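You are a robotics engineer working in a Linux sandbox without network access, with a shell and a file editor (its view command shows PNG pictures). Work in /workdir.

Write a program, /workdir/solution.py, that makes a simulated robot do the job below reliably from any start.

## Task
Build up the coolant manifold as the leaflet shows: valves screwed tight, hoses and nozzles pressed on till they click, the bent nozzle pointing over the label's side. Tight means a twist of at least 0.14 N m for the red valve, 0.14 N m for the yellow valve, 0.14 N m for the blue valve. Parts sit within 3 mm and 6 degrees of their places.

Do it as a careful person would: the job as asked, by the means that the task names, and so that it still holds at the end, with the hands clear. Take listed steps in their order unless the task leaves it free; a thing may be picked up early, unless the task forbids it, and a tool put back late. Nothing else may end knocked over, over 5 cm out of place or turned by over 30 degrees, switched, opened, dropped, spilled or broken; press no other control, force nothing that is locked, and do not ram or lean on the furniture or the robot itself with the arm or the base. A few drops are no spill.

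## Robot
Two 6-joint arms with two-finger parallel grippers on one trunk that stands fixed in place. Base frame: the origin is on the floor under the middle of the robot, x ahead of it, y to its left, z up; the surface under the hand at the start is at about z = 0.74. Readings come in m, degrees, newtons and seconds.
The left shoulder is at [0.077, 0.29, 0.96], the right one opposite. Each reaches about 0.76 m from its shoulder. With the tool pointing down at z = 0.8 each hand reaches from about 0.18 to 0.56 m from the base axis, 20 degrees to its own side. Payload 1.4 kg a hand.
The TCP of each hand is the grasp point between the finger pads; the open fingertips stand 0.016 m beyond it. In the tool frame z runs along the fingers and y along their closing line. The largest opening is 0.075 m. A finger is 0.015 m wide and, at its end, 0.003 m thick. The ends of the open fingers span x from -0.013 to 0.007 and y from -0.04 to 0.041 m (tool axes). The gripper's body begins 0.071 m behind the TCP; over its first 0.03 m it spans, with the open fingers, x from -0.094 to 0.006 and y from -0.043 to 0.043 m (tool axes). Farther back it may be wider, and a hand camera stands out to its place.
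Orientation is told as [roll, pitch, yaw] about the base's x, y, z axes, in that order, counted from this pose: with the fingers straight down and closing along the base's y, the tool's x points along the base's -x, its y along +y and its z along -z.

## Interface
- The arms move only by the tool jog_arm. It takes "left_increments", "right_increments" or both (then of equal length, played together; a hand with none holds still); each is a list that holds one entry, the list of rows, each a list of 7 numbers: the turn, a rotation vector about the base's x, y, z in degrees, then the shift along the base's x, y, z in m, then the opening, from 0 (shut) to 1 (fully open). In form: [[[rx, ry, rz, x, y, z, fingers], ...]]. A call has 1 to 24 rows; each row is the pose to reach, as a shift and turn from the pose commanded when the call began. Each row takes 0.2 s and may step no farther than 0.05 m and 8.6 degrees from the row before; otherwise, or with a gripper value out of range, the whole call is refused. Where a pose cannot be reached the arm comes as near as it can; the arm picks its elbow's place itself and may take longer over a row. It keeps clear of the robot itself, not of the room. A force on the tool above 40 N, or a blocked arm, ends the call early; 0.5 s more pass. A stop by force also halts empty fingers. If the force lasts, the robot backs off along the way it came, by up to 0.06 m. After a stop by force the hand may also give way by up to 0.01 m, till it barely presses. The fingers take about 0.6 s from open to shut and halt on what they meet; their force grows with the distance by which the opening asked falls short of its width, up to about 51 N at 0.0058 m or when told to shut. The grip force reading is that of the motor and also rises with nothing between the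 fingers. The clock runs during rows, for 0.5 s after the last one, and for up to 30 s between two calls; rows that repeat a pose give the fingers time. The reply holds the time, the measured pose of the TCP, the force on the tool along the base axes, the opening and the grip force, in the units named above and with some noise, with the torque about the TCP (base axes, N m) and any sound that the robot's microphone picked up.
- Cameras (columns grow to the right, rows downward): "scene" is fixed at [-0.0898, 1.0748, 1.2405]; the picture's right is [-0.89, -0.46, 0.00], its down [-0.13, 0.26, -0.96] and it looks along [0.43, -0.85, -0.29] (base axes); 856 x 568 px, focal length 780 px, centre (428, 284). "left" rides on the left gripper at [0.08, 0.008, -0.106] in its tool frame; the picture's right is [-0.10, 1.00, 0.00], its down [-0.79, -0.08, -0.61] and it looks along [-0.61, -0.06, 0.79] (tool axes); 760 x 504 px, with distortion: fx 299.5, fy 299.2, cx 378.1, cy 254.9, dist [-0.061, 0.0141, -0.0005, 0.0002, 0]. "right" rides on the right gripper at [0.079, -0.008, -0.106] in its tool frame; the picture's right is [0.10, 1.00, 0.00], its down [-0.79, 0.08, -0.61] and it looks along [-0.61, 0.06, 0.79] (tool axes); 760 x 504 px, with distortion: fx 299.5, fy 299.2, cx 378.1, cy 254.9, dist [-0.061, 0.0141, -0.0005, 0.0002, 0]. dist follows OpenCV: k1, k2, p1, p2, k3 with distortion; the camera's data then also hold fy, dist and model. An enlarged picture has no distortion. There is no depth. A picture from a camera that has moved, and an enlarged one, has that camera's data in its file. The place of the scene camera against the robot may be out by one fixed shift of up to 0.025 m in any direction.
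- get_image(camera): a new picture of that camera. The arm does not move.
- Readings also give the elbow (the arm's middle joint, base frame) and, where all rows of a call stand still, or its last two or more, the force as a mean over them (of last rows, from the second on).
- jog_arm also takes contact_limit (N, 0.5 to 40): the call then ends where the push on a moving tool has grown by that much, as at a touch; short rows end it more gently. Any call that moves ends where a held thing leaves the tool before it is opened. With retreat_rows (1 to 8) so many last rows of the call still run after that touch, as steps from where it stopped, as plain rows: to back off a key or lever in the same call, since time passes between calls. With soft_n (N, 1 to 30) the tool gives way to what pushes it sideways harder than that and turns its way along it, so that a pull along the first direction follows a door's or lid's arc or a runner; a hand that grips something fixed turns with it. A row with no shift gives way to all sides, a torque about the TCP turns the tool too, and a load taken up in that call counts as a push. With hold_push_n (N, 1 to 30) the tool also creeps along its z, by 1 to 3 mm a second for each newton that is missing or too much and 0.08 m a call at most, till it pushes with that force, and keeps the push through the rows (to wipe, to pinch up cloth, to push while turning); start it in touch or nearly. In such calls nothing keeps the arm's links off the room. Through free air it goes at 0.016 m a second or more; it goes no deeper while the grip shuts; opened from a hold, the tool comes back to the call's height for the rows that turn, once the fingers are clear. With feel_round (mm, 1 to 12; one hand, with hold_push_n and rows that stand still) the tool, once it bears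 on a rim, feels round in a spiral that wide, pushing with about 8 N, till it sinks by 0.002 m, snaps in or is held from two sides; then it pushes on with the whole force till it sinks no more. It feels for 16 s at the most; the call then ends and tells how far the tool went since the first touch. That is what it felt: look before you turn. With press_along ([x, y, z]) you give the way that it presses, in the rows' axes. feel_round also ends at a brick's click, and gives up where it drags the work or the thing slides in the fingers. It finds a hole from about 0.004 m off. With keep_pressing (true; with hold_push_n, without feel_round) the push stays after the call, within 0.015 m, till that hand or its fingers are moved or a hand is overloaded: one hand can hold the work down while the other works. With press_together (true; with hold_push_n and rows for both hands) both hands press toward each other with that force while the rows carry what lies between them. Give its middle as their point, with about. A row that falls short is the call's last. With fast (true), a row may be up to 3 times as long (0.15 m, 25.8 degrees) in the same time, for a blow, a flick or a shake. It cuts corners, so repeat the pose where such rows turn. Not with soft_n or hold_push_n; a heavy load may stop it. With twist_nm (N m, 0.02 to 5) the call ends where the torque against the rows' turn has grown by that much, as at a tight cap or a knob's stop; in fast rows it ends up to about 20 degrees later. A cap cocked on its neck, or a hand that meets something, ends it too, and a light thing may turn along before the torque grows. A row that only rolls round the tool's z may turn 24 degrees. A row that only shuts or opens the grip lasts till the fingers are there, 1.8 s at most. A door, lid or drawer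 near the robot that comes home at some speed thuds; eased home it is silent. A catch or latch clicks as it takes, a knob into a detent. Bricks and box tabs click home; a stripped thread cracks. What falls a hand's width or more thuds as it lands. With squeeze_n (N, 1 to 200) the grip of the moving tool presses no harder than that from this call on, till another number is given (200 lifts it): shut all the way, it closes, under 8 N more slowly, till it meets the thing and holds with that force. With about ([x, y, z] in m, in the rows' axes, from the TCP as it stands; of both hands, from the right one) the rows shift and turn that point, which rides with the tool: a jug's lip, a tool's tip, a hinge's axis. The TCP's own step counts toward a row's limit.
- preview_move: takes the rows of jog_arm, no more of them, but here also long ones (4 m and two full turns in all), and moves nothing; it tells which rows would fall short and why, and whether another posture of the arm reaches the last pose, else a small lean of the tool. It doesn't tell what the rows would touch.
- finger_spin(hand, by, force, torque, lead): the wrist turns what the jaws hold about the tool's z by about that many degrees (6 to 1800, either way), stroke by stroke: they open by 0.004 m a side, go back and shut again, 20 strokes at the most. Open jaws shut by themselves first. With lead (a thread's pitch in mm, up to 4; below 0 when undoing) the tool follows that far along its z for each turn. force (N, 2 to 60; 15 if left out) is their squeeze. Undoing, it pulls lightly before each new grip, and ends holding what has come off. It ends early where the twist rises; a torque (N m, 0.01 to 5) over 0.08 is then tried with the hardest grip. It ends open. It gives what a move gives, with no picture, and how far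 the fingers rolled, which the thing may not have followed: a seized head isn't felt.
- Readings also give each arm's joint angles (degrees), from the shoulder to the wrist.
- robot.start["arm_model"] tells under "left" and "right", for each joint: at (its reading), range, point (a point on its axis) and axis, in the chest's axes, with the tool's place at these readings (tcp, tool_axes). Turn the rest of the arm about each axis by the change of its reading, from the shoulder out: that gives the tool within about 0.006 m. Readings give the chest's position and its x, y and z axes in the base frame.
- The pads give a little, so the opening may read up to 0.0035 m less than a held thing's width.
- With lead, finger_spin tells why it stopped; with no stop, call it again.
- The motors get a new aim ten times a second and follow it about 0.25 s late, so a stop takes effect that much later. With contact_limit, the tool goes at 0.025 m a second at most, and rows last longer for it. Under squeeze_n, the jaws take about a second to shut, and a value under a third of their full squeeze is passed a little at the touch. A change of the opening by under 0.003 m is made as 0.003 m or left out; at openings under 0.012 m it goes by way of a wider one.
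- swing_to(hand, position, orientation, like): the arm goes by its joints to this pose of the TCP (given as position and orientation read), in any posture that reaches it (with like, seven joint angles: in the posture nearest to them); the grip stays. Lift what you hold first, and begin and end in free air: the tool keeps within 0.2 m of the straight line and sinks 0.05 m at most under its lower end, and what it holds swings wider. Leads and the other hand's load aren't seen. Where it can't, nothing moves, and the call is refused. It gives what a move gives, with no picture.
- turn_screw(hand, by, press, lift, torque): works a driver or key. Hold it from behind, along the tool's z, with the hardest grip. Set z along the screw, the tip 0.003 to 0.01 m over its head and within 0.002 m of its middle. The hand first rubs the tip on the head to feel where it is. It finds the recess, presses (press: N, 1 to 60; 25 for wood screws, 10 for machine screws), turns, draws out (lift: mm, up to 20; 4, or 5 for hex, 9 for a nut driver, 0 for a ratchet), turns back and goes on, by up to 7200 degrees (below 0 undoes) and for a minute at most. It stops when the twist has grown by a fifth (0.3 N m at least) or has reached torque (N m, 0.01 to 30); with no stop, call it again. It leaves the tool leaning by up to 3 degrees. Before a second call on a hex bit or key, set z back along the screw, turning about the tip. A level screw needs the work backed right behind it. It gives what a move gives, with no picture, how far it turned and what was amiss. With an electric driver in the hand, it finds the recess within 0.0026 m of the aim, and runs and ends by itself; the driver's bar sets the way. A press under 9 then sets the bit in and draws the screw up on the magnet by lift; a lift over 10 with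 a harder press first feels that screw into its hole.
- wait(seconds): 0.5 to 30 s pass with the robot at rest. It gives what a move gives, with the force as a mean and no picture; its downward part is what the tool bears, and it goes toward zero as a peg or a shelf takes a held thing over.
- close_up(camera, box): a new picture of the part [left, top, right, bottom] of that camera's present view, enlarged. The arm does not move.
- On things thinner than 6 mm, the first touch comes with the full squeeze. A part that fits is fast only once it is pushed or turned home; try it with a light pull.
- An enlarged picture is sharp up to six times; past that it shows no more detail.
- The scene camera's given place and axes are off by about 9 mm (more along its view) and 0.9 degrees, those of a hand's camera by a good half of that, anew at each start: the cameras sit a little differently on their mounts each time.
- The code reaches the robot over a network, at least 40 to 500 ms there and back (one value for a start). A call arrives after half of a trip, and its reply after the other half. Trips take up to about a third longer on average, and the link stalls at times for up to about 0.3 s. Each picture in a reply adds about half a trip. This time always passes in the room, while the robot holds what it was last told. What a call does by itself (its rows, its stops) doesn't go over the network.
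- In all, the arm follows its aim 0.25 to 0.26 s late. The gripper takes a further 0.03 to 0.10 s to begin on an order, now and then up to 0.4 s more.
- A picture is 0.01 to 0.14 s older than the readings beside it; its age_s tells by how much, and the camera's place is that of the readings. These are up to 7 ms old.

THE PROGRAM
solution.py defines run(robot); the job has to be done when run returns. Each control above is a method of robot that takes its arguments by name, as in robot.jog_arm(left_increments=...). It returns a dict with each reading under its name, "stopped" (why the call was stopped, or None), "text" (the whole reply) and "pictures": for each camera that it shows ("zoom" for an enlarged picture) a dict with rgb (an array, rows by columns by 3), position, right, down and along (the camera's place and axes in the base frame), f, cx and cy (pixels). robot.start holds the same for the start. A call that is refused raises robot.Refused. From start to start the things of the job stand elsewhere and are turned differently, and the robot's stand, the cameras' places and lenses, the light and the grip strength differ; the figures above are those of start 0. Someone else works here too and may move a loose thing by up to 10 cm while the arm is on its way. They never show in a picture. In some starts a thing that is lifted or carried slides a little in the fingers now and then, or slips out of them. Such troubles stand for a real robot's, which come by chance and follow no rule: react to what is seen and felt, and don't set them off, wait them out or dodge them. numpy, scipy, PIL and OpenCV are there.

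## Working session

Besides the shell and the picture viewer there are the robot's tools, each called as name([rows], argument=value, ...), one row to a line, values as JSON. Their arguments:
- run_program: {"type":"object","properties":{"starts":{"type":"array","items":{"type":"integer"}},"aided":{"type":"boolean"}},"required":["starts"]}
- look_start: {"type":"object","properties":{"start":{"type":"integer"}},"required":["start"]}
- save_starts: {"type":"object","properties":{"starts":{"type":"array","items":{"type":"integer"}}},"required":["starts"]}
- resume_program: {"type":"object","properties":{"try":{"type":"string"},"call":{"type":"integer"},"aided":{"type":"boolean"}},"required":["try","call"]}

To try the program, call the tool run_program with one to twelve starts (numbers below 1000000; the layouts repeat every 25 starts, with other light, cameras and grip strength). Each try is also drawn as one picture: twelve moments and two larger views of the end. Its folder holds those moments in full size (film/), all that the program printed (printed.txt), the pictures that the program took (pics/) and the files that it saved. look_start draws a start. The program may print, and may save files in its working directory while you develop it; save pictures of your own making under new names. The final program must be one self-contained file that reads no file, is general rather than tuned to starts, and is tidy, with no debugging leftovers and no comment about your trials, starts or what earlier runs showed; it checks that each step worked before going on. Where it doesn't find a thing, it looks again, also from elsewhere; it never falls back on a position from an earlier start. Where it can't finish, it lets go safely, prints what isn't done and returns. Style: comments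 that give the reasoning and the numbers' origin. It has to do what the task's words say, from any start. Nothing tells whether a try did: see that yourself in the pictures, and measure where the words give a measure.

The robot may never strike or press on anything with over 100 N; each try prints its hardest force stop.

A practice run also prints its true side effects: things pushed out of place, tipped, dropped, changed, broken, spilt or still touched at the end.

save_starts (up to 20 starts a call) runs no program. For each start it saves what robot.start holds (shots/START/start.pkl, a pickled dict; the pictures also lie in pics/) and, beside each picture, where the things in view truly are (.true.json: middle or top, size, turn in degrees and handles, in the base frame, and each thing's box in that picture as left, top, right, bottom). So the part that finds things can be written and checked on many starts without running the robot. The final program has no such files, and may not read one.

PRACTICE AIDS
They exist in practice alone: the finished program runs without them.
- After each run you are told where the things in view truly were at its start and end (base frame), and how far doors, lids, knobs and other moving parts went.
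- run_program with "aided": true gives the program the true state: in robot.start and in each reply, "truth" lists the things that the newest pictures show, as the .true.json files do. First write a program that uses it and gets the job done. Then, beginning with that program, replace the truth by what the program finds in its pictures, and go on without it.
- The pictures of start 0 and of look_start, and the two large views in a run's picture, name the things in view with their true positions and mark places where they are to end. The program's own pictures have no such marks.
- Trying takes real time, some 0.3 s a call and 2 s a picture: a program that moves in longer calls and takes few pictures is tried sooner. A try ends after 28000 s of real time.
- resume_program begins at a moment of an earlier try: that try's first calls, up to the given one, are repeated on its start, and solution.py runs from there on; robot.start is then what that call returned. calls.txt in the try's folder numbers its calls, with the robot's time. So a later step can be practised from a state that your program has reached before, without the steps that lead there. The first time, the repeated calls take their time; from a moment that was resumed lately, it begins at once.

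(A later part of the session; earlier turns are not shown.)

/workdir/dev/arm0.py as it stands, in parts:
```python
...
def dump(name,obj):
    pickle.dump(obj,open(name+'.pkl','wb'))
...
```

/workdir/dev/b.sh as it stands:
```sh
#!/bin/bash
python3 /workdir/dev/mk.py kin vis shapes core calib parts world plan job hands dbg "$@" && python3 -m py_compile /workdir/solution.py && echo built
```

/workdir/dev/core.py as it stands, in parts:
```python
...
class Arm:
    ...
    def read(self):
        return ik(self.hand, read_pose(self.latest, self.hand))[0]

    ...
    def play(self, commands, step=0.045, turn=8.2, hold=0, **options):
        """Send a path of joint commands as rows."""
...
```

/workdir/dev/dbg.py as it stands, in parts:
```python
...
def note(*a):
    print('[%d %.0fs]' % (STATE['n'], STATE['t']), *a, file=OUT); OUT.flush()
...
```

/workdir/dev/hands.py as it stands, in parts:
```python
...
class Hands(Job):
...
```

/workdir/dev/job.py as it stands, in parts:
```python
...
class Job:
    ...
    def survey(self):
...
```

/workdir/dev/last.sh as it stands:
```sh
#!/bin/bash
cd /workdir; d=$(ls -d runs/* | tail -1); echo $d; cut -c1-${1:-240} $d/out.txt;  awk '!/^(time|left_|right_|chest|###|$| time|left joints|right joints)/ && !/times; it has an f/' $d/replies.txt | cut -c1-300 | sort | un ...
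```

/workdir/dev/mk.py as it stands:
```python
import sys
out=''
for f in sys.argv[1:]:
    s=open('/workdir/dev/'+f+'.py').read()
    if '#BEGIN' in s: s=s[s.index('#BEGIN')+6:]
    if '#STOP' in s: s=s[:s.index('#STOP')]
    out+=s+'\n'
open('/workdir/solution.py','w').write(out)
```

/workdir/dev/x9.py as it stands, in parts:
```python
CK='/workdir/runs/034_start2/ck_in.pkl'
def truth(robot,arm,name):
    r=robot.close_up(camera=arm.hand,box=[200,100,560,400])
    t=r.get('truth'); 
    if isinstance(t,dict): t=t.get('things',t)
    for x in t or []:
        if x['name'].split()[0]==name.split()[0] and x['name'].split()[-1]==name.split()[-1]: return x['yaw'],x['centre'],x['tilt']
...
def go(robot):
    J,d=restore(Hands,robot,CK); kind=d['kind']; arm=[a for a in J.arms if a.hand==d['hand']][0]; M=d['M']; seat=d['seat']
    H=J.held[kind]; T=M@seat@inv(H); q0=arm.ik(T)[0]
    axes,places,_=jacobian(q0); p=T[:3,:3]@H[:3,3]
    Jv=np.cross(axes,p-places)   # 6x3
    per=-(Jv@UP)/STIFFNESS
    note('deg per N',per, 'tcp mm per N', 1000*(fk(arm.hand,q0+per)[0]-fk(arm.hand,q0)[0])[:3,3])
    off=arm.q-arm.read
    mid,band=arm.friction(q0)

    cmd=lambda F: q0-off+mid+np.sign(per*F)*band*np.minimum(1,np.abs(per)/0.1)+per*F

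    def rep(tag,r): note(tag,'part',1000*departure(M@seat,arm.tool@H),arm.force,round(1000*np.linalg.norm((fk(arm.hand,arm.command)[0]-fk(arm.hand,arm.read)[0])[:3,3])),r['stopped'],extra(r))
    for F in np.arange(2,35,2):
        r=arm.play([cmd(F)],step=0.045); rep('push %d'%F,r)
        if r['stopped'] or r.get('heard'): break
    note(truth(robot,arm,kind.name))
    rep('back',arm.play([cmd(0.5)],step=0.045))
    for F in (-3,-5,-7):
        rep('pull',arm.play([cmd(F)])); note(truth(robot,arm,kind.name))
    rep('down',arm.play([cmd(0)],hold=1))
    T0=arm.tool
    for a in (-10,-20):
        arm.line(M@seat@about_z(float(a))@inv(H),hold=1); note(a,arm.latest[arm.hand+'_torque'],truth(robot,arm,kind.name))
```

resume_program(try="035_start2", call=138, aided=true)

```text
start 2: the program ran to its end; ended at 386 s after 50 calls; force stops 0; side effects: coolant hose1 is still touched; picture: runs/037_start2/film.png
truly, at the start (base frame, m): red valve middle [0.33, 0.248, 0.753], turned 64.0 degrees; long jointed hose middle [0.644, -0.34, 0.798], turned -63.0 degrees; jet nozzle middle [0.451, -0.064, 0.748], turned 175.0 degrees; yellow valve middle [0.446, 0.356, 0.753], turned -123.0 degrees; short jointed hose middle [0.454, -0.282, 0.751], turned 132.0 degrees; fan nozzle middle [0.476, -0.393, 0.749], turned -67.0 degrees; blue valve middle [0.467, 0.045, 0.753], turned -65.0 degrees; medium jointed hose middle [0.656, -0.103, 0.751], turned 66.0 degrees; bent nozzle middle [0.451, 0.141, 0.749], turned -104.0 degrees; valve block middle [0.52, 0.28, 0.748], turned -90.0 degrees; hose board middle [0.617, -0.286, 0.751], turned -63.0 degrees; leaflet middle [0.721, 0.229, 0.873], turned -84.0 degrees
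truly, at the end (base frame, m): red valve middle [0.33, 0.248, 0.753], turned 64.0 degrees; long jointed hose middle [0.644, -0.34, 0.798], turned -63.0 degrees; jet nozzle middle [0.451, -0.064, 0.748], turned 175.0 degrees; yellow valve middle [0.53, 0.02, 0.804], turned -140.0 degrees; short jointed hose middle [0.53, 0.02, 0.853], turned -100.0 degrees; fan nozzle middle [0.476, -0.393, 0.749], turned -67.0 degrees; blue valve middle [0.467, 0.045, 0.753], turned -65.0 degrees; medium jointed hose middle [0.656, -0.103, 0.751], turned 66.0 degrees; bent nozzle middle [0.451, 0.141, 0.749], turned -104.0 degrees; leaflet middle [0.721, 0.229, 0.873], turned -84.0 degrees; valve block middle [0.52, 0.28, 0.748], turned -90.0 degrees; hose board middle [0.617, -0.286, 0.751], turned -63.0 degrees; scrap tray middle [0.51, 0.51, 0.754], turned -90.0 degrees; cone head middle [0.49, 0.67, 0.784], turned -90.0 degrees
```

```bash
cd /workdir; dev/last.sh 260
```

```text
runs/037_start2
[138 308s] short hose (np.float64(25.759243208451103), 'right', np.float64(70.0))
[141 316s] sight short hose True [0.77 0.89 1.  ] [ 1.2 -0.9  0.2]
[143 321s] down [ 1.2 -0.1  1.3] None [-3.6  0.1  0.4]
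[144 322s] down [ 4.9 -1.   0.8] None [-1.8 -0.2  0.5]
[146 326s] down [-0.6  0.7 -2. ] None [-2.3  0.6  0.8]
[147 328s] shut 0.0213 0.022 58.3 [-2.1  0.5 -0.1]
[148 330s] lifted 0.0213 None
[149 330s] held short hose 0.95 [-4.6 -4.6 -0.   0.9  0.   0.4] [ 3.2 13.5  0.2  0.6  0.1  0.1]
[149 330s] fitting [10.53] [100.]
[151 338s] settled [0.9  0.45 2.36]
[152 338s] held short hose 1.0 [-4.9 -7.8 -0.   0.6  0.   0.2] [ 4.9 22.8  0.2  1.   0.2  0.2]
[152 338s] aim 0.9 [ 1.8 13.2  3.3 -0.3  1.2 -0.8] [5.  6.7 7.5 0.3 1.3 0.2]
[156 345s] settled [1.63 0.46 0.24]
[157 345s] held short hose 1.0 [-4.4 -5.   0.   0.2  0.1 -0.1] [ 4.3 19.4  0.2  0.9  0.2  0.2]
[157 345s] aim 0.89 [ 2.4 10.4  4.7  0.1  1.2 -1. ] [4.8 6.5 7.  0.2 1.  0.1]
[160 350s] 13 part in seat frame [ 4.94  5.68 -0.7  -0.75 -1.52 12.15] [-1.1 -0.9  1.1] None
[161 352s] 10 part in seat frame [-7.5  -2.02  9.91  0.39 -1.49 12.66] [-2.7 -1.2  0.5] None
[162 354s] 7 part in seat frame [-1.47 -2.2   8.61  0.5  -0.73  9.41] [-1.8 -0.5 -0.4] None
[163 355s] 4 part in seat frame [ 5.25 -4.65 10.54  0.99  0.06  4.55] [-1.1 -0.6  1.3] None
[164 357s] 1 part in seat frame [-0.95 -5.46 18.2   1.02  0.52  1.58] [-4.1 -1.7  1.9] None
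[165 358s] -2 part in seat frame [-0.16 -3.73 18.09  0.96  0.32  1.53] [-2.7 -1.6  3.1] None
[165 358s] checkpoint in
[166 360s] push 0 part [ -4.22 -37.37  18.26   0.71  -0.6    1.27] [ 3.4 -1.4  7.5] 29 None {}
[167 361s] push 2 part [ -6.39 -37.57  16.69   0.44  -0.94   0.71] [ 3.  -2.   9.1] 41 None {}
[168 362s] push 4 part [-10.47 -37.49  17.48   0.41  -0.62   0.22] [ 3.5 -0.5 10. ] 54 None {}
[169 363s] push 6 part [-10.79 -37.38  15.86   0.44  -0.42  -0.4 ] [ 2.4 -0.9 10.6] 67 None {}
[170 364s] push 8 part [ -4.43 -35.88  14.56  -0.08   0.88  -1.19] [-1.6 -0.2 11.2] 80 None {}
[171 366s] push 10 part [ -1.84 -32.54  14.08  -0.23   0.93  -2.12] [-0.9  0.4 12.8] 93 None {}
[172 367s] push 12 part [  1.49 -29.24  13.44  -0.39   1.5   -2.64] [-0.1 -0.1 14.4] 105 None {}
[173 368s] push 14 part [  2.16 -27.55  13.33  -0.52   1.52  -3.25] [ 0.3  0.5 17. ] 118 None {}
[174 369s] push 16 part [  8.91 -24.53  11.99  -0.84   2.98  -5.76] [ 1.1  0.1 19.4] 129 None {}
[175 371s] push 18 part [ -6.82 -42.39  17.68   0.64   0.47   1.16] [-0.3  0.   2.2] 0 stopped in row 1 (right hand): the arm was blocked; the commanded pose is now the measured one {'stopped': 'stopped in row 1 (right hand): the arm was blocked; the commanded
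[176 371s] (-79.0, [0.53, 0.019, 0.854], 2)
[177 373s] back part [ -9.75 -37.31  15.73   0.59  -0.05   1.03] [1.2 0.4 5.7] 31 None {'stops so far': 1}
[178 374s] pull part [ -3.49 -36.91  14.74   0.73  -0.3    7.19] [-1.8 -2.1 -1.7] 47 None {'stops so far': 1}
[179 374s] (-79.0, [0.531, 0.02, 0.86], 1)
[180 376s] pull part [-45.78 -44.55  16.28   2.95  -7.07  24.2 ] [ 0.4  0.3 -1.2] 43 None {'stops so far': 1}
[181 376s] (-79.0, [0.536, 0.023, 0.876], 3)
[182 378s] pull part [-69.78 -74.91  32.69   7.19  -8.36  37.85] [ 0.7 -0.1 -0.7] 43 None {'stops so far': 1}
[183 378s] (-78.0, [0.535, 0.026, 0.889], 5)
[184 381s] down part [-50.45  -9.63   0.55  -0.83  -9.19  17.57] [-1.1 -0.4  1.5] 16 None {'stops so far': 1}
[186 382s] -10 [0.09, 0.0, -0.02] (-90.0, [0.53, 0.02, 0.855], 1)
[188 385s] -20 [0.04, 0.01, 0.01] (-100.0, [0.53, 0.02, 0.853], 1)
      8 stops so far: 1
      1 stopped in row 1 (right hand): the arm was blocked; the commanded pose is now the measured one
```

```bash
cd /workdir/dev; python3 - <<'E'
s=open('x9.py').read().replace("034_start2/ck_in","037_start2/ck_in")
a=s.index("    for F in np.arange(2,35,2)"); b=s.index("    note(truth(robot,arm,kind.name))\n    rep('back'")
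s=s[:a]+'''    note(truth(robot,arm,kind.name))
    rep('pre',arm.play([cmd(4)]))
    for F in np.arange(16,37,2):
        r=arm.play([cmd(F)]*3+[cmd(4)],step=0.045); rep('push %d'%F,r)
        if r.get('heard'): break
'''+s[b:]
open('x9.py','w').write(s)
E
./b.sh x9
```

```text
built
```

resume_program(try="037_start2", call=165, aided=true)

```text
start 2: the program ran to its end; ended at 377 s after 16 calls; force stops 0; side effects: coolant hose1 is still touched; picture: runs/038_start2/film.png
truly, at the start (base frame, m): red valve middle [0.33, 0.248, 0.753], turned 64.0 degrees; long jointed hose middle [0.644, -0.34, 0.798], turned -63.0 degrees; jet nozzle middle [0.451, -0.064, 0.748], turned 175.0 degrees; yellow valve middle [0.446, 0.356, 0.753], turned -123.0 degrees; short jointed hose middle [0.454, -0.282, 0.751], turned 132.0 degrees; fan nozzle middle [0.476, -0.393, 0.749], turned -67.0 degrees; blue valve middle [0.467, 0.045, 0.753], turned -65.0 degrees; medium jointed hose middle [0.656, -0.103, 0.751], turned 66.0 degrees; bent nozzle middle [0.451, 0.141, 0.749], turned -104.0 degrees; valve block middle [0.52, 0.28, 0.748], turned -90.0 degrees; hose board middle [0.617, -0.286, 0.751], turned -63.0 degrees; leaflet middle [0.721, 0.229, 0.873], turned -84.0 degrees
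truly, at the end (base frame, m): red valve middle [0.33, 0.248, 0.753], turned 64.0 degrees; long jointed hose middle [0.644, -0.34, 0.798], turned -63.0 degrees; jet nozzle middle [0.451, -0.064, 0.748], turned 175.0 degrees; yellow valve middle [0.53, 0.02, 0.804], turned -140.0 degrees; short jointed hose middle [0.53, 0.02, 0.852], turned -80.0 degrees; fan nozzle middle [0.476, -0.393, 0.749], turned -67.0 degrees; blue valve middle [0.467, 0.045, 0.753], turned -65.0 degrees; medium jointed hose middle [0.656, -0.103, 0.751], turned 66.0 degrees; bent nozzle middle [0.451, 0.141, 0.749], turned -104.0 degrees; leaflet middle [0.721, 0.229, 0.873], turned -84.0 degrees; valve block middle [0.52, 0.28, 0.748], turned -90.0 degrees; hose board middle [0.617, -0.286, 0.751], turned -63.0 degrees; scrap tray middle [0.51, 0.51, 0.754], turned -90.0 degrees; cone head middle [0.49, 0.67, 0.784], turned -90.0 degrees
```

```bash
cd /workdir; dev/last.sh 260
```

```text
runs/038_start2
[165 358s] deg per N [-0.    0.38  0.21  0.33  0.75 -0.01] tcp mm per N [-1.4  -1.97 -6.44]
[166 358s] (-79.0, [0.53, 0.021, 0.853], 1)
[167 360s] pre part [ -7.82 -27.15  17.08   0.24  -0.69   0.32] [ 2.8 -1.   9.6] 54 None {}
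[168 363s] push 16 part [ -7.9  -28.64  12.    -0.21  -0.39  -0.8 ] [2.2 1.  8. ] 53 None {'heard': 'snap'}
[169 363s] (-79.0, [0.53, 0.019, 0.852], 1)
[170 364s] back part [ -8.58 -33.69  12.17   0.51  -0.62   0.56] [ 3.9 -0.6  6.4] 31 None {}
[171 366s] pull part [ -5.09 -29.17  10.     0.43  -0.12   1.79] [ 1.8  0.9 -5. ] 52 None {}
[172 366s] (-79.0, [0.53, 0.02, 0.852], 1)
[173 368s] pull part [ -1.16 -20.26   4.29   0.24  -0.23   2.47] [  0.4   1.  -10.2] 65 None {}
[174 368s] (-79.0, [0.53, 0.02, 0.852], 0)
[175 370s] pull part [ -1.32 -18.56   4.35  -0.13  -0.49   3.06] [ -0.2   0.3 -13.8] 78 None {}
[176 370s] (-79.0, [0.53, 0.02, 0.852], 0)
[177 372s] down part [  1.24 -15.28   2.66  -0.87  -0.48   1.11] [ 0.3  0.6 -2. ] 2 None {}
[179 374s] -10 [-0.36, 0.18, 0.79] (-80.0, [0.53, 0.02, 0.852], 0)
[181 376s] -20 [-0.33, 0.42, 0.82] (-80.0, [0.53, 0.02, 0.852], 0)
      1 heard: snap
```

```bash
cd /workdir/dev; cat lay.py colstat.py off.py; cat /tmp/t1.py; ls ../shots/0 ../shots/0/pics; ls /tmp/*.py
```

```text
import json,pickle,glob,numpy as np
def truth(s):
    T={}
    for c in ['scene','left','right']:
        for t in json.load(open(f'/workdir/shots/{s}/pics/000_{c}.true.json'))['things']:
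            T.setdefault(t['name'],t)
    return T
if __name__=='__main__':
    names=set()
    for s in range(40): names|=set(truth(s))
    print(names)
    import matplotlib
import sys; sys.path.insert(0,'/workdir/dev')
from lay import *
import cv2
from PIL import Image, ImageDraw
np.set_printoptions(precision=2,suppress=True,linewidth=200)
H=np.zeros((2,500,600)); tabs=[]
for s in range(40):
    d=pickle.load(open(f'/workdir/shots/{s}/start.pkl','rb'))
    for c in ['left','right','scene']:
        im=cv2.GaussianBlur(d['pictures'][c]['rgb'].astype('f'),(0,0),0.8)+4
        l=np.log(im); u=l[...,0]-l[...,1]; v=l[...,2]-l[...,1]
        g=(u<-0.12)&(v<-0.03)&(u>-0.7)&(v>-0.5)&(im[...,1]>50)
        t=np.array([np.median(u[g]),np.median(v[g])]); tabs.append(np.r_[t,np.median(im[...,1][g]),g.mean()])
        if c=='scene': continue
        for th in json.load(open(f'/workdir/shots/{s}/pics/000_{c}.true.json'))['things']:
            if 'box' not in th or th['name'] in('leaflet','scrap tray'): continue
            x0,y0,x1,y1=np.maximum(th['box'],0)
            for k,tt in enumerate([0*t,t-[-0.3,-0.2]]):
                H[k]+=np.histogram2d(v[y0:y1,x0:x1].ravel()-tt[1],u[y0:y1,x0:x1].ravel()-tt[0],(500,600),((-2.5,1.25),(-1.5,2)))[0]
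tabs=np.array(tabs)
for k in range(3): print(np.percentile(tabs[k::3],[0,10,50,90,100],axis=0).T)
I=Image.fromarray(np.hstack([cv2.applyColorMap(np.clip(np.log1p(cv2.GaussianBlur(h,(0,0),1.5))*55,0,255).astype('u1'),cv2.COLORMAP_INFERNO)[...,::-1] for h in H])); d=ImageDraw.Draw(I)
for k in (0,1):
  for a in np.arange(-1,2,.5):
    for b in np.arange(-2,1.1,.5): d.text((k*600+(a+1.5)/3.5*600-2,(b+2.5)/3.75*500-5),'+' if (a or b) else 'O',fill='cyan')
I.save('/tmp/m.png')
import sys,glob,os; sys.path.insert(0,'/workdir/dev')
from calib import *
from mont import mont
from lay import truth
np.set_printoptions(precision=1,suppress=True,linewidth=200)
class FakeRobot: pass
def view_of(arms,d):
    a=[a for a in arms if a.hand==d['hand']][0]; v=View.__new__(View)
    Picture.__init__(v,dict(rgb=cv2.imdecode(d['jpg'],1),f=d['f'][0],fy=d['f'][1],cx=d['centre'][0]+.5,cy=d['centre'][1]+.5,dist=d['dist']),a.cast)
    v.arm,v.gap,v.way,v.read=a,d['gap'],d['way'],d['read']; return v
def load(folder):
    L=pickle.load(open(folder+'/log.pkl','rb')); R=FakeRobot(); R.start=L['start']
    arms=[Arm(R,h,dict(R.start)) for h in SIDE]
    return arms,[(t,view_of(arms,d)) for t,d in L['log']]
def survey_dir(s): return sorted(glob.glob(f'/workdir/runs/02[0-9]_start{s}')+glob.glob(f'/workdir/runs/019_start{s}'))[0]
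def calibrated(s,tips=True):
    arms,V=load(survey_dir(s)); cal=Calibration(arms); bad=[]
    for a in arms:
        if tips: a.tips=find_tips([v for t,v in V if t=='wide' and v.arm is a])
    for t,v in V:
        f=find_rings(v)
        if f: cal.add(v,*f)
        elif t=='zoom': bad.append(v)
    return arms,cal,V,bad
exec(open('/workdir/dev/off.py').read())
from job import *
import job
job.note=print
NAMES={k:(k.name.replace(' hose',' jointed hose')) for k in KINDS}
def make(s):
    arms,cal,V,bad=calibrated(s); J=Job.__new__(Job); J.arms=arms; J.calibration=cal; J.world=World(cal); J.held={}
    J.take_stock([v for t,v in V if t=='wide']); return J
if __name__=='__main__':
  for s in map(int,sys.argv[1:]):
    J=make(s); tr=truth(s); print('layout',s,J.calibration.place)
    for k in KINDS:
        if k not in J.world.loose: print('  MISSING',k.name); continue
        T=J.world.loose[k]; c=apply(T,k.middle); t=tr.get(NAMES[k]); e=(c-t['centre'])*1000 if t else None
        t0=time.time(); g=Grasps(k,T); out=[]
        for a in J.arms:
            cost,gap=g.rate(J.world,a); ok=np.isfinite(cost)
            out.append((int(ok.sum()),round(float(cost.min()),1) if len(cost) else None, (g.lean[ok&(g.lean>0)].min(initial=999), g.lean[ok&(g.lean<0)].max(initial=-999))))
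        print('  %-13s'%k.name,e,'tilt %.0f'%np.degrees(np.arccos(T[2,2])),len(g.G),str(out).replace('np.float64',''),'%.1fs'%(time.time()-t0))
../shots/0:
pics
start.pkl

../shots/0/pics:
000_left.json
000_left.png
000_left.true.json
000_right.json
000_right.png
000_right.true.json
000_scene.json
000_scene.png
000_scene.true.json
/tmp/a.py
/tmp/b.py
/tmp/far.py
/tmp/t1.py
/tmp/t2.py
/tmp/t3.py
/tmp/t4.py
/tmp/t5.py
```

```bash
cd /workdir/dev; cat > x14.py <<'E'
LOG=[]
_look=Arm.look
def look(self,points=None,border=0.01):
    v=_look(self,points,border)
    LOG.append(('wide' if points is None else 'zoom',dict(hand=v.arm.hand,gap=v.gap,way=v.way,read=v.read,jpg=cv2.imencode('.jpg',v.rgb.astype('u1'),[cv2.IMWRITE_JPEG_QUALITY,97])[1],f=v.f,centre=v.centre,dist=v.dist)))
    return v
Arm.look=look
def go(robot):
    J=Hands(robot); J.take_stock=lambda views:None
    try: J.survey()
    finally: pickle.dump(dict(start=robot.start,log=LOG),open('log.pkl','wb'))
    note(J.calibration.place,[a.errors for a in J.arms],[len(s) for s in J.calibration.sightings.values()])
E
./b.sh x14; cat /tmp/far.py | head -30
```

```text
built
import sys; sys.path.insert(0,'/workdir/dev')
from lay import *
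rows=[]
for s in range(25):
    T=truth(s)
    for n,t in T.items():
        if 'board' in n or 'block' in n: continue
        c=t['centre']; r=min(np.hypot(c[0]-0.06,c[1]-y) for y in(0.3,-0.3))
        rows.append((round(r,3),s,n,c,t['yaw'],t['tilt']))
rows.sort(reverse=True)
print(len(rows),[ (x,sum(r[0]>x for r in rows)) for x in (0.45,0.5,0.55,0.6,0.65,0.7)])
for r in rows[:32]: print(r)
print([r for r in rows if not(88<r[5]<106) and r[5]!=0])
print(sorted(set((r[2],r[5]) for r in rows)))
for s in range(25,40):
    A,B=truth(s),truth(s-25)
    print(s,max(np.abs(np.array(A[n]['centre'])-B[n]['centre']).max() for n in A if n in B),end='; ')
```

run_program(starts=[104,109,110,111,112,113,114,115,116])

```text
start 104: the program ran to its end; ended at 66 s after 47 calls; force stops 0; side effects: none; picture: runs/039_start104/film.png
truly, at the start (base frame, m): red valve middle [0.62, -0.205, 0.753], turned -20.0 degrees; long jointed hose middle [0.638, -0.405, 0.798], turned -91.0 degrees; jet nozzle middle [0.538, -0.293, 0.748], turned -85.0 degrees; yellow valve middle [0.577, 0.006, 0.753], turned -149.0 degrees; short jointed hose middle [0.449, -0.011, 0.751], turned -62.0 degrees; fan nozzle middle [0.511, -0.489, 0.749], turned -26.0 degrees; blue valve middle [0.36, 0.171, 0.753], turned 141.0 degrees; medium jointed hose middle [0.683, -0.375, 0.76], turned 44.0 degrees; bent nozzle middle [0.462, -0.133, 0.749], turned 104.0 degrees; valve block middle [0.52, 0.18, 0.748], turned -90.0 degrees; scrap tray middle [0.51, 0.41, 0.754], turned -90.0 degrees
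truly, at the end (base frame, m): red valve middle [0.62, -0.205, 0.753], turned -20.0 degrees; long jointed hose middle [0.638, -0.405, 0.798], turned -91.0 degrees; jet nozzle middle [0.538, -0.293, 0.748], turned -85.0 degrees; yellow valve middle [0.577, 0.006, 0.753], turned -149.0 degrees; short jointed hose middle [0.449, -0.011, 0.751], turned -62.0 degrees; fan nozzle middle [0.511, -0.489, 0.749], turned -26.0 degrees; blue valve middle [0.36, 0.171, 0.753], turned 141.0 degrees; medium jointed hose middle [0.683, -0.375, 0.76], turned 44.0 degrees; bent nozzle middle [0.462, -0.133, 0.749], turned 104.0 degrees; valve block middle [0.52, 0.18, 0.748], turned -90.0 degrees; cone head middle [0.49, 0.57, 0.784], turned -90.0 degrees; scrap tray middle [0.51, 0.41, 0.754], turned -90.0 degrees; leaflet middle [0.801, 0.008, 0.873], turned -84.0 degrees; hose board middle [0.639, -0.345, 0.751], turned -91.0 degrees; rusty bearing middle [0.59, 0.58, 0.746], turned -90.0 degrees

start 109: the program ran to its end; ended at 63 s after 47 calls; force stops 0; side effects: none; picture: runs/039_start109/film.png
truly, at the start (base frame, m): red valve middle [0.478, 0.078, 0.753], turned -71.0 degrees; long jointed hose middle [0.53, -0.396, 0.798], turned -114.0 degrees; jet nozzle middle [0.724, -0.26, 0.748], turned -74.0 degrees; yellow valve middle [0.586, 0.274, 0.753], turned 109.0 degrees; short jointed hose middle [0.427, -0.203, 0.751], turned 128.0 degrees; fan nozzle middle [0.608, -0.177, 0.749], turned 36.0 degrees; blue valve middle [0.448, -0.034, 0.753], turned -167.0 degrees; medium jointed hose middle [0.469, -0.131, 0.751], turned -174.0 degrees; bent nozzle middle [0.417, -0.116, 0.749], turned -104.0 degrees; hose board middle [0.555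, -0.341, 0.751], turned -114.0 degrees; valve block middle [0.52, 0.23, 0.748], turned -90.0 degrees
truly, at the end (base frame, m): red valve middle [0.478, 0.078, 0.753], turned -71.0 degrees; jet nozzle middle [0.724, -0.26, 0.748], turned -74.0 degrees; yellow valve middle [0.586, 0.274, 0.753], turned 109.0 degrees; short jointed hose middle [0.427, -0.203, 0.751], turned 128.0 degrees; fan nozzle middle [0.608, -0.177, 0.749], turned 36.0 degrees; blue valve middle [0.448, -0.034, 0.753], turned -167.0 degrees; medium jointed hose middle [0.469, -0.131, 0.751], turned -174.0 degrees; bent nozzle middle [0.417, -0.116, 0.749], turned -104.0 degrees; valve block middle [0.52, 0.23, 0.748], turned -90.0 degrees; scrap tray middle [0.51, 0.46, 0.754], turned -90.0 degrees; hose board middle [0.555, -0.341, 0.751], turned -114.0 degrees; leaflet middle [0.824, -0.001, 0.873], turned -86.0 degrees

start 110: the program ran to its end; ended at 65 s after 47 calls; force stops 0; side effects: none; picture: runs/039_start110/film.png
truly, at the start (base frame, m): red valve middle [0.542, 0.148, 0.753], turned -55.0 degrees; long jointed hose middle [0.573, -0.403, 0.798], turned -83.0 degrees; jet nozzle middle [0.753, -0.213, 0.748], turned -150.0 degrees; yellow valve middle [0.527, -0.073, 0.753], turned 153.0 degrees; short jointed hose middle [0.406, 0.047, 0.751], turned 137.0 degrees; fan nozzle middle [0.593, -0.161, 0.749], turned 79.0 degrees; blue valve middle [0.322, 0.047, 0.753], turned 116.0 degrees; medium jointed hose middle [0.443, -0.305, 0.751], turned 88.0 degrees; bent nozzle middle [0.571, -0.004, 0.749], turned -60.0 degrees; valve block middle [0.47, 0.23, 0.748], turned -90.0 degrees; hose board middle [0.565, -0.344, 0.751], turned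 -83.0 degrees
truly, at the end (base frame, m): red valve middle [0.542, 0.148, 0.753], turned -55.0 degrees; long jointed hose middle [0.573, -0.403, 0.798], turned -83.0 degrees; jet nozzle middle [0.753, -0.213, 0.748], turned -150.0 degrees; yellow valve middle [0.527, -0.073, 0.753], turned 153.0 degrees; short jointed hose middle [0.406, 0.047, 0.751], turned 137.0 degrees; fan nozzle middle [0.593, -0.161, 0.749], turned 79.0 degrees; blue valve middle [0.322, 0.047, 0.753], turned 116.0 degrees; medium jointed hose middle [0.443, -0.305, 0.751], turned 88.0 degrees; bent nozzle middle [0.571, -0.004, 0.749], turned -60.0 degrees; scrap tray middle [0.46, 0.46, 0.754], turned -90.0 degrees; valve block middle [0.47, 0.23, 0.748], turned -90.0 degrees; rusty bearing middle [0.54, 0.63, 0.746], turned -90.0 degrees; hose board middle [0.565, -0.344, 0.751], turned -83.0 degrees; leaflet middle [0.763, 0.036, 0.873], turned -88.0 degrees

start 111: the program ran to its end; ended at 84 s after 47 calls; force stops 0; side effects: none; picture: runs/039_start111/film.png
truly, at the start (base frame, m): red valve middle [0.402, 0.259, 0.753], turned 76.0 degrees; long jointed hose middle [0.56, -0.505, 0.798], turned -58.0 degrees; jet nozzle middle [0.42, -0.053, 0.748], turned 58.0 degrees; yellow valve middle [0.559, 0.09, 0.753], turned -78.0 degrees; short jointed hose middle [0.364, -0.287, 0.751], turned 119.0 degrees; fan nozzle middle [0.276, -0.499, 0.749], turned 144.0 degrees; blue valve middle [0.62, 0.157, 0.753], turned 64.0 degrees; medium jointed hose middle [0.557, -0.264, 0.751], turned 159.0 degrees; bent nozzle middle [0.363, -0.192, 0.749], turned 76.0 degrees; valve block middle [0.47, 0.13, 0.748], turned -90.0 degrees; scrap tray middle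 [0.46, 0.36, 0.754], turned -90.0 degrees
truly, at the end (base frame, m): red valve middle [0.402, 0.259, 0.753], turned 76.0 degrees; long jointed hose middle [0.56, -0.505, 0.798], turned -58.0 degrees; jet nozzle middle [0.42, -0.053, 0.748], turned 58.0 degrees; yellow valve middle [0.559, 0.09, 0.753], turned -78.0 degrees; short jointed hose middle [0.364, -0.287, 0.751], turned 119.0 degrees; fan nozzle middle [0.276, -0.499, 0.749], turned 144.0 degrees; blue valve middle [0.62, 0.157, 0.753], turned 64.0 degrees; medium jointed hose middle [0.557, -0.264, 0.751], turned 159.0 degrees; bent nozzle middle [0.363, -0.192, 0.749], turned 76.0 degrees; cone head middle [0.44, 0.52, 0.784], turned -90.0 degrees; scrap tray middle [0.46, 0.36, 0.754], turned -90.0 degrees; valve block middle [0.47, 0.13, 0.748], turned -90.0 degrees; rusty bearing middle [0.54, 0.53, 0.746], turned -90.0 degrees; leaflet middle [0.756, -0.092, 0.873], turned -90.0 degrees; hose board middle [0.528, -0.454, 0.751], turned -58.0 degrees

start 112: the program ran to its end; ended at 62 s after 47 calls; force stops 0; side effects: none; picture: runs/039_start112/film.png
truly, at the start (base frame, m): red valve middle [0.327, 0.057, 0.753], turned -28.0 degrees; long jointed hose middle [0.58, -0.36, 0.798], turned -90.0 degrees; jet nozzle middle [0.679, -0.255, 0.748], turned -26.0 degrees; yellow valve middle [0.608, 0.297, 0.753], turned 22.0 degrees; short jointed hose middle [0.444, 0.045, 0.751], turned 90.0 degrees; fan nozzle middle [0.511, -0.466, 0.749], turned 3.0 degrees; blue valve middle [0.589, 0.126, 0.753], turned 175.0 degrees; medium jointed hose middle [0.571, -0.016, 0.751], turned 13.0 degrees; bent nozzle middle [0.407, -0.148, 0.749], turned 178.0 degrees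; valve block middle [0.47, 0.23, 0.748], turned -90.0 degrees; hose board middle [0.58, -0.3, 0.751], turned -90.0 degrees; scrap tray middle [0.46, 0.46, 0.754], turned -90.0 degrees
truly, at the end (base frame, m): red valve middle [0.327, 0.057, 0.753], turned -28.0 degrees; long jointed hose middle [0.58, -0.36, 0.798], turned -90.0 degrees; jet nozzle middle [0.679, -0.255, 0.748], turned -26.0 degrees; yellow valve middle [0.608, 0.297, 0.753], turned 22.0 degrees; short jointed hose middle [0.444, 0.045, 0.751], turned 90.0 degrees; fan nozzle middle [0.511, -0.466, 0.749], turned 3.0 degrees; blue valve middle [0.589, 0.126, 0.753], turned 175.0 degrees; medium jointed hose middle [0.571, -0.016, 0.751], turned 13.0 degrees; bent nozzle middle [0.407, -0.148, 0.749], turned 178.0 degrees; scrap tray middle [0.46, 0.46, 0.754], turned -90.0 degrees; valve block middle [0.47, 0.23, 0.748], turned -90.0 degrees; hose board middle [0.58, -0.3, 0.751], turned -90.0 degrees; leaflet middle [0.762, 0.031, 0.873], turned -88.0 degrees

start 113: the program ran to its end; ended at 64 s after 47 calls; force stops 0; side effects: none; picture: runs/039_start113/film.png
truly, at the start (base frame, m): red valve middle [0.498, 0.047, 0.756], turned 116.0 degrees; long jointed hose middle [0.59, -0.408, 0.798], turned -83.0 degrees; jet nozzle middle [0.447, -0.204, 0.748], turned 117.0 degrees; yellow valve middle [0.44, -0.051, 0.753], turned 138.0 degrees; short jointed hose middle [0.521, -0.132, 0.751], turned 73.0 degrees; fan nozzle middle [0.7, -0.369, 0.749], turned -167.0 degrees; blue valve middle [0.629, 0.172, 0.753], turned 51.0 degrees; medium jointed hose middle [0.737, -0.327, 0.751], turned 59.0 degrees; bent nozzle middle [0.479, -0.312, 0.749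], turned -176.0 degrees; valve block middle [0.47, 0.18, 0.748], turned -90.0 degrees; hose board middle [0.582, -0.348, 0.751], turned -83.0 degrees
truly, at the end (base frame, m): red valve middle [0.498, 0.047, 0.756], turned 116.0 degrees; long jointed hose middle [0.59, -0.408, 0.798], turned -83.0 degrees; jet nozzle middle [0.447, -0.204, 0.748], turned 117.0 degrees; yellow valve middle [0.44, -0.051, 0.753], turned 138.0 degrees; short jointed hose middle [0.521, -0.132, 0.751], turned 73.0 degrees; fan nozzle middle [0.7, -0.369, 0.749], turned -167.0 degrees; blue valve middle [0.629, 0.172, 0.753], turned 51.0 degrees; medium jointed hose middle [0.737, -0.327, 0.751], turned 59.0 degrees; bent nozzle middle [0.479, -0.312, 0.749], turned -176.0 degrees; scrap tray middle [0.46, 0.41, 0.754], turned -90.0 degrees; valve block middle [0.47, 0.18, 0.748], turned -90.0 degrees; hose board middle [0.582, -0.348, 0.751], turned -83.0 degrees

start 114: the program ran to its end; ended at 69 s after 47 calls; force stops 0; side effects: none; picture: runs/039_start114/film.png
truly, at the start (base frame, m): red valve middle [0.536, 0.202, 0.753], turned -151.0 degrees; long jointed hose middle [0.568, -0.304, 0.798], turned -87.0 degrees; jet nozzle middle [0.376, -0.16, 0.748], turned -147.0 degrees; yellow valve middle [0.552, 0.097, 0.753], turned -14.0 degrees; short jointed hose middle [0.621, -0.069, 0.751], turned -9.0 degrees; fan nozzle middle [0.431, -0.015, 0.749], turned 169.0 degrees; blue valve middle [0.37, 0.15, 0.753], turned -78.0 degrees; medium jointed hose middle [0.556, -0.421, 0.751], turned -12.0 degrees; bent nozzle middle [0.497, -0.197, 0.749], turned 48.0 degrees; valve block middle [0.47, 0.23, 0.748], turned -90.0 degrees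; hose board middle [0.565, -0.244, 0.751], turned -87.0 degrees
truly, at the end (base frame, m): red valve middle [0.536, 0.202, 0.753], turned -151.0 degrees; long jointed hose middle [0.568, -0.304, 0.798], turned -87.0 degrees; jet nozzle middle [0.376, -0.16, 0.748], turned -147.0 degrees; yellow valve middle [0.552, 0.097, 0.753], turned -14.0 degrees; short jointed hose middle [0.621, -0.069, 0.751], turned -9.0 degrees; fan nozzle middle [0.431, -0.015, 0.749], turned 169.0 degrees; blue valve middle [0.37, 0.15, 0.753], turned -78.0 degrees; medium jointed hose middle [0.556, -0.421, 0.751], turned -12.0 degrees; bent nozzle middle [0.497, -0.197, 0.749], turned 48.0 degrees; hose board middle [0.565, -0.244, 0.751], turned -87.0 degrees; scrap tray middle [0.46, 0.46, 0.754], turned -90.0 degrees; cone head middle [0.44, 0.62, 0.784], turned -90.0 degrees; leaflet middle [0.763, -0.014, 0.873], turned -98.0 degrees; valve block middle [0.47, 0.23, 0.748], turned -90.0 degrees

start 115: the program ran to its end; ended at 64 s after 47 calls; force stops 0; side effects: none; picture: runs/039_start115/film.png
truly, at the start (base frame, m): red valve middle [0.315, 0.238, 0.753], turned -141.0 degrees; long jointed hose middle [0.611, -0.342, 0.798], turned -84.0 degrees; jet nozzle middle [0.457, -0.326, 0.748], turned -74.0 degrees; yellow valve middle [0.595, -0.128, 0.753], turned 143.0 degrees; short jointed hose middle [0.579, -0.04, 0.751], turned -22.0 degrees; fan nozzle middle [0.58, -0.418, 0.749], turned -97.0 degrees; blue valve middle [0.379, 0.098, 0.753], turned 34.0 degrees; medium jointed hose middle [0.383, -0.063, 0.751], turned 127.0 degrees; bent nozzle middle [0.617, 0.058, 0.749], turned -59.0 degrees; valve block middle [0.47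, 0.23, 0.748], turned -90.0 degrees; hose board middle [0.604, -0.282, 0.751], turned -84.0 degrees
truly, at the end (base frame, m): red valve middle [0.315, 0.238, 0.753], turned -141.0 degrees; long jointed hose middle [0.611, -0.342, 0.798], turned -84.0 degrees; jet nozzle middle [0.457, -0.326, 0.748], turned -74.0 degrees; yellow valve middle [0.595, -0.128, 0.753], turned 143.0 degrees; short jointed hose middle [0.579, -0.04, 0.751], turned -22.0 degrees; fan nozzle middle [0.58, -0.418, 0.749], turned -97.0 degrees; blue valve middle [0.379, 0.098, 0.753], turned 34.0 degrees; medium jointed hose middle [0.383, -0.063, 0.751], turned 127.0 degrees; bent nozzle middle [0.617, 0.058, 0.749], turned -59.0 degrees; scrap tray middle [0.46, 0.46, 0.754], turned -90.0 degrees; cone head middle [0.44, 0.62, 0.784], turned -90.0 degrees; valve block middle [0.47, 0.23, 0.748], turned -90.0 degrees; hose board middle [0.604, -0.282, 0.751], turned -84.0 degrees; leaflet middle [0.793, 0.033, 0.873], turned -93.0 degrees; rusty bearing middle [0.54, 0.63, 0.746], turned -90.0 degrees

start 116: the program ran to its end; ended at 62 s after 47 calls; force stops 0; side effects: none; picture: runs/039_start116/film.png
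truly, at the start (base frame, m): red valve middle [0.602, 0.193, 0.753], turned -12.0 degrees; long jointed hose middle [0.585, -0.388, 0.798], turned -63.0 degrees; jet nozzle middle [0.28, -0.21, 0.748], turned -166.0 degrees; yellow valve middle [0.591, 0.286, 0.753], turned -22.0 degrees; short jointed hose middle [0.41, -0.182, 0.751], turned -65.0 degrees; fan nozzle middle [0.59, -0.165, 0.749], turned -53.0 degrees; blue valve middle [0.38, 0.101, 0.753], turned 119.0 degrees; medium jointed hose middle [0.723, -0.359, 0.751], turned 43.0 degrees; bent nozzle middle [0.42, -0.42, 0.749], turned 117.0 degrees; scrap tray middle [0.51, 0.46, 0.754], turned -90.0 degrees; cone head middle [0.49, 0.62, 0.784], turned -90.0 degrees; valve block middle [0.52, 0.23, 0.748], turned -90.0 degrees
truly, at the end (base frame, m): red valve middle [0.602, 0.193, 0.753], turned -12.0 degrees; long jointed hose middle [0.585, -0.388, 0.798], turned -63.0 degrees; jet nozzle middle [0.28, -0.21, 0.748], turned -166.0 degrees; yellow valve middle [0.591, 0.286, 0.753], turned -22.0 degrees; short jointed hose middle [0.41, -0.182, 0.751], turned -65.0 degrees; fan nozzle middle [0.59, -0.165, 0.749], turned -53.0 degrees; blue valve middle [0.38, 0.101, 0.753], turned 119.0 degrees; medium jointed hose middle [0.723, -0.359, 0.751], turned 43.0 degrees; bent nozzle middle [0.42, -0.42, 0.749], turned 117.0 degrees; valve block middle [0.52, 0.23, 0.748], turned -90.0 degrees; scrap tray middle [0.51, 0.46, 0.754], turned -90.0 degrees; cone head middle [0.49, 0.62, 0.784], turned -90.0 degrees; hose board middle [0.558, -0.335, 0.751], turned -63.0 degrees; leaflet middle [0.767, 0.147, 0.873], turned -82.0 degrees; rusty bearing middle [0.59, 0.63, 0.746], turned -90.0 degrees
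```

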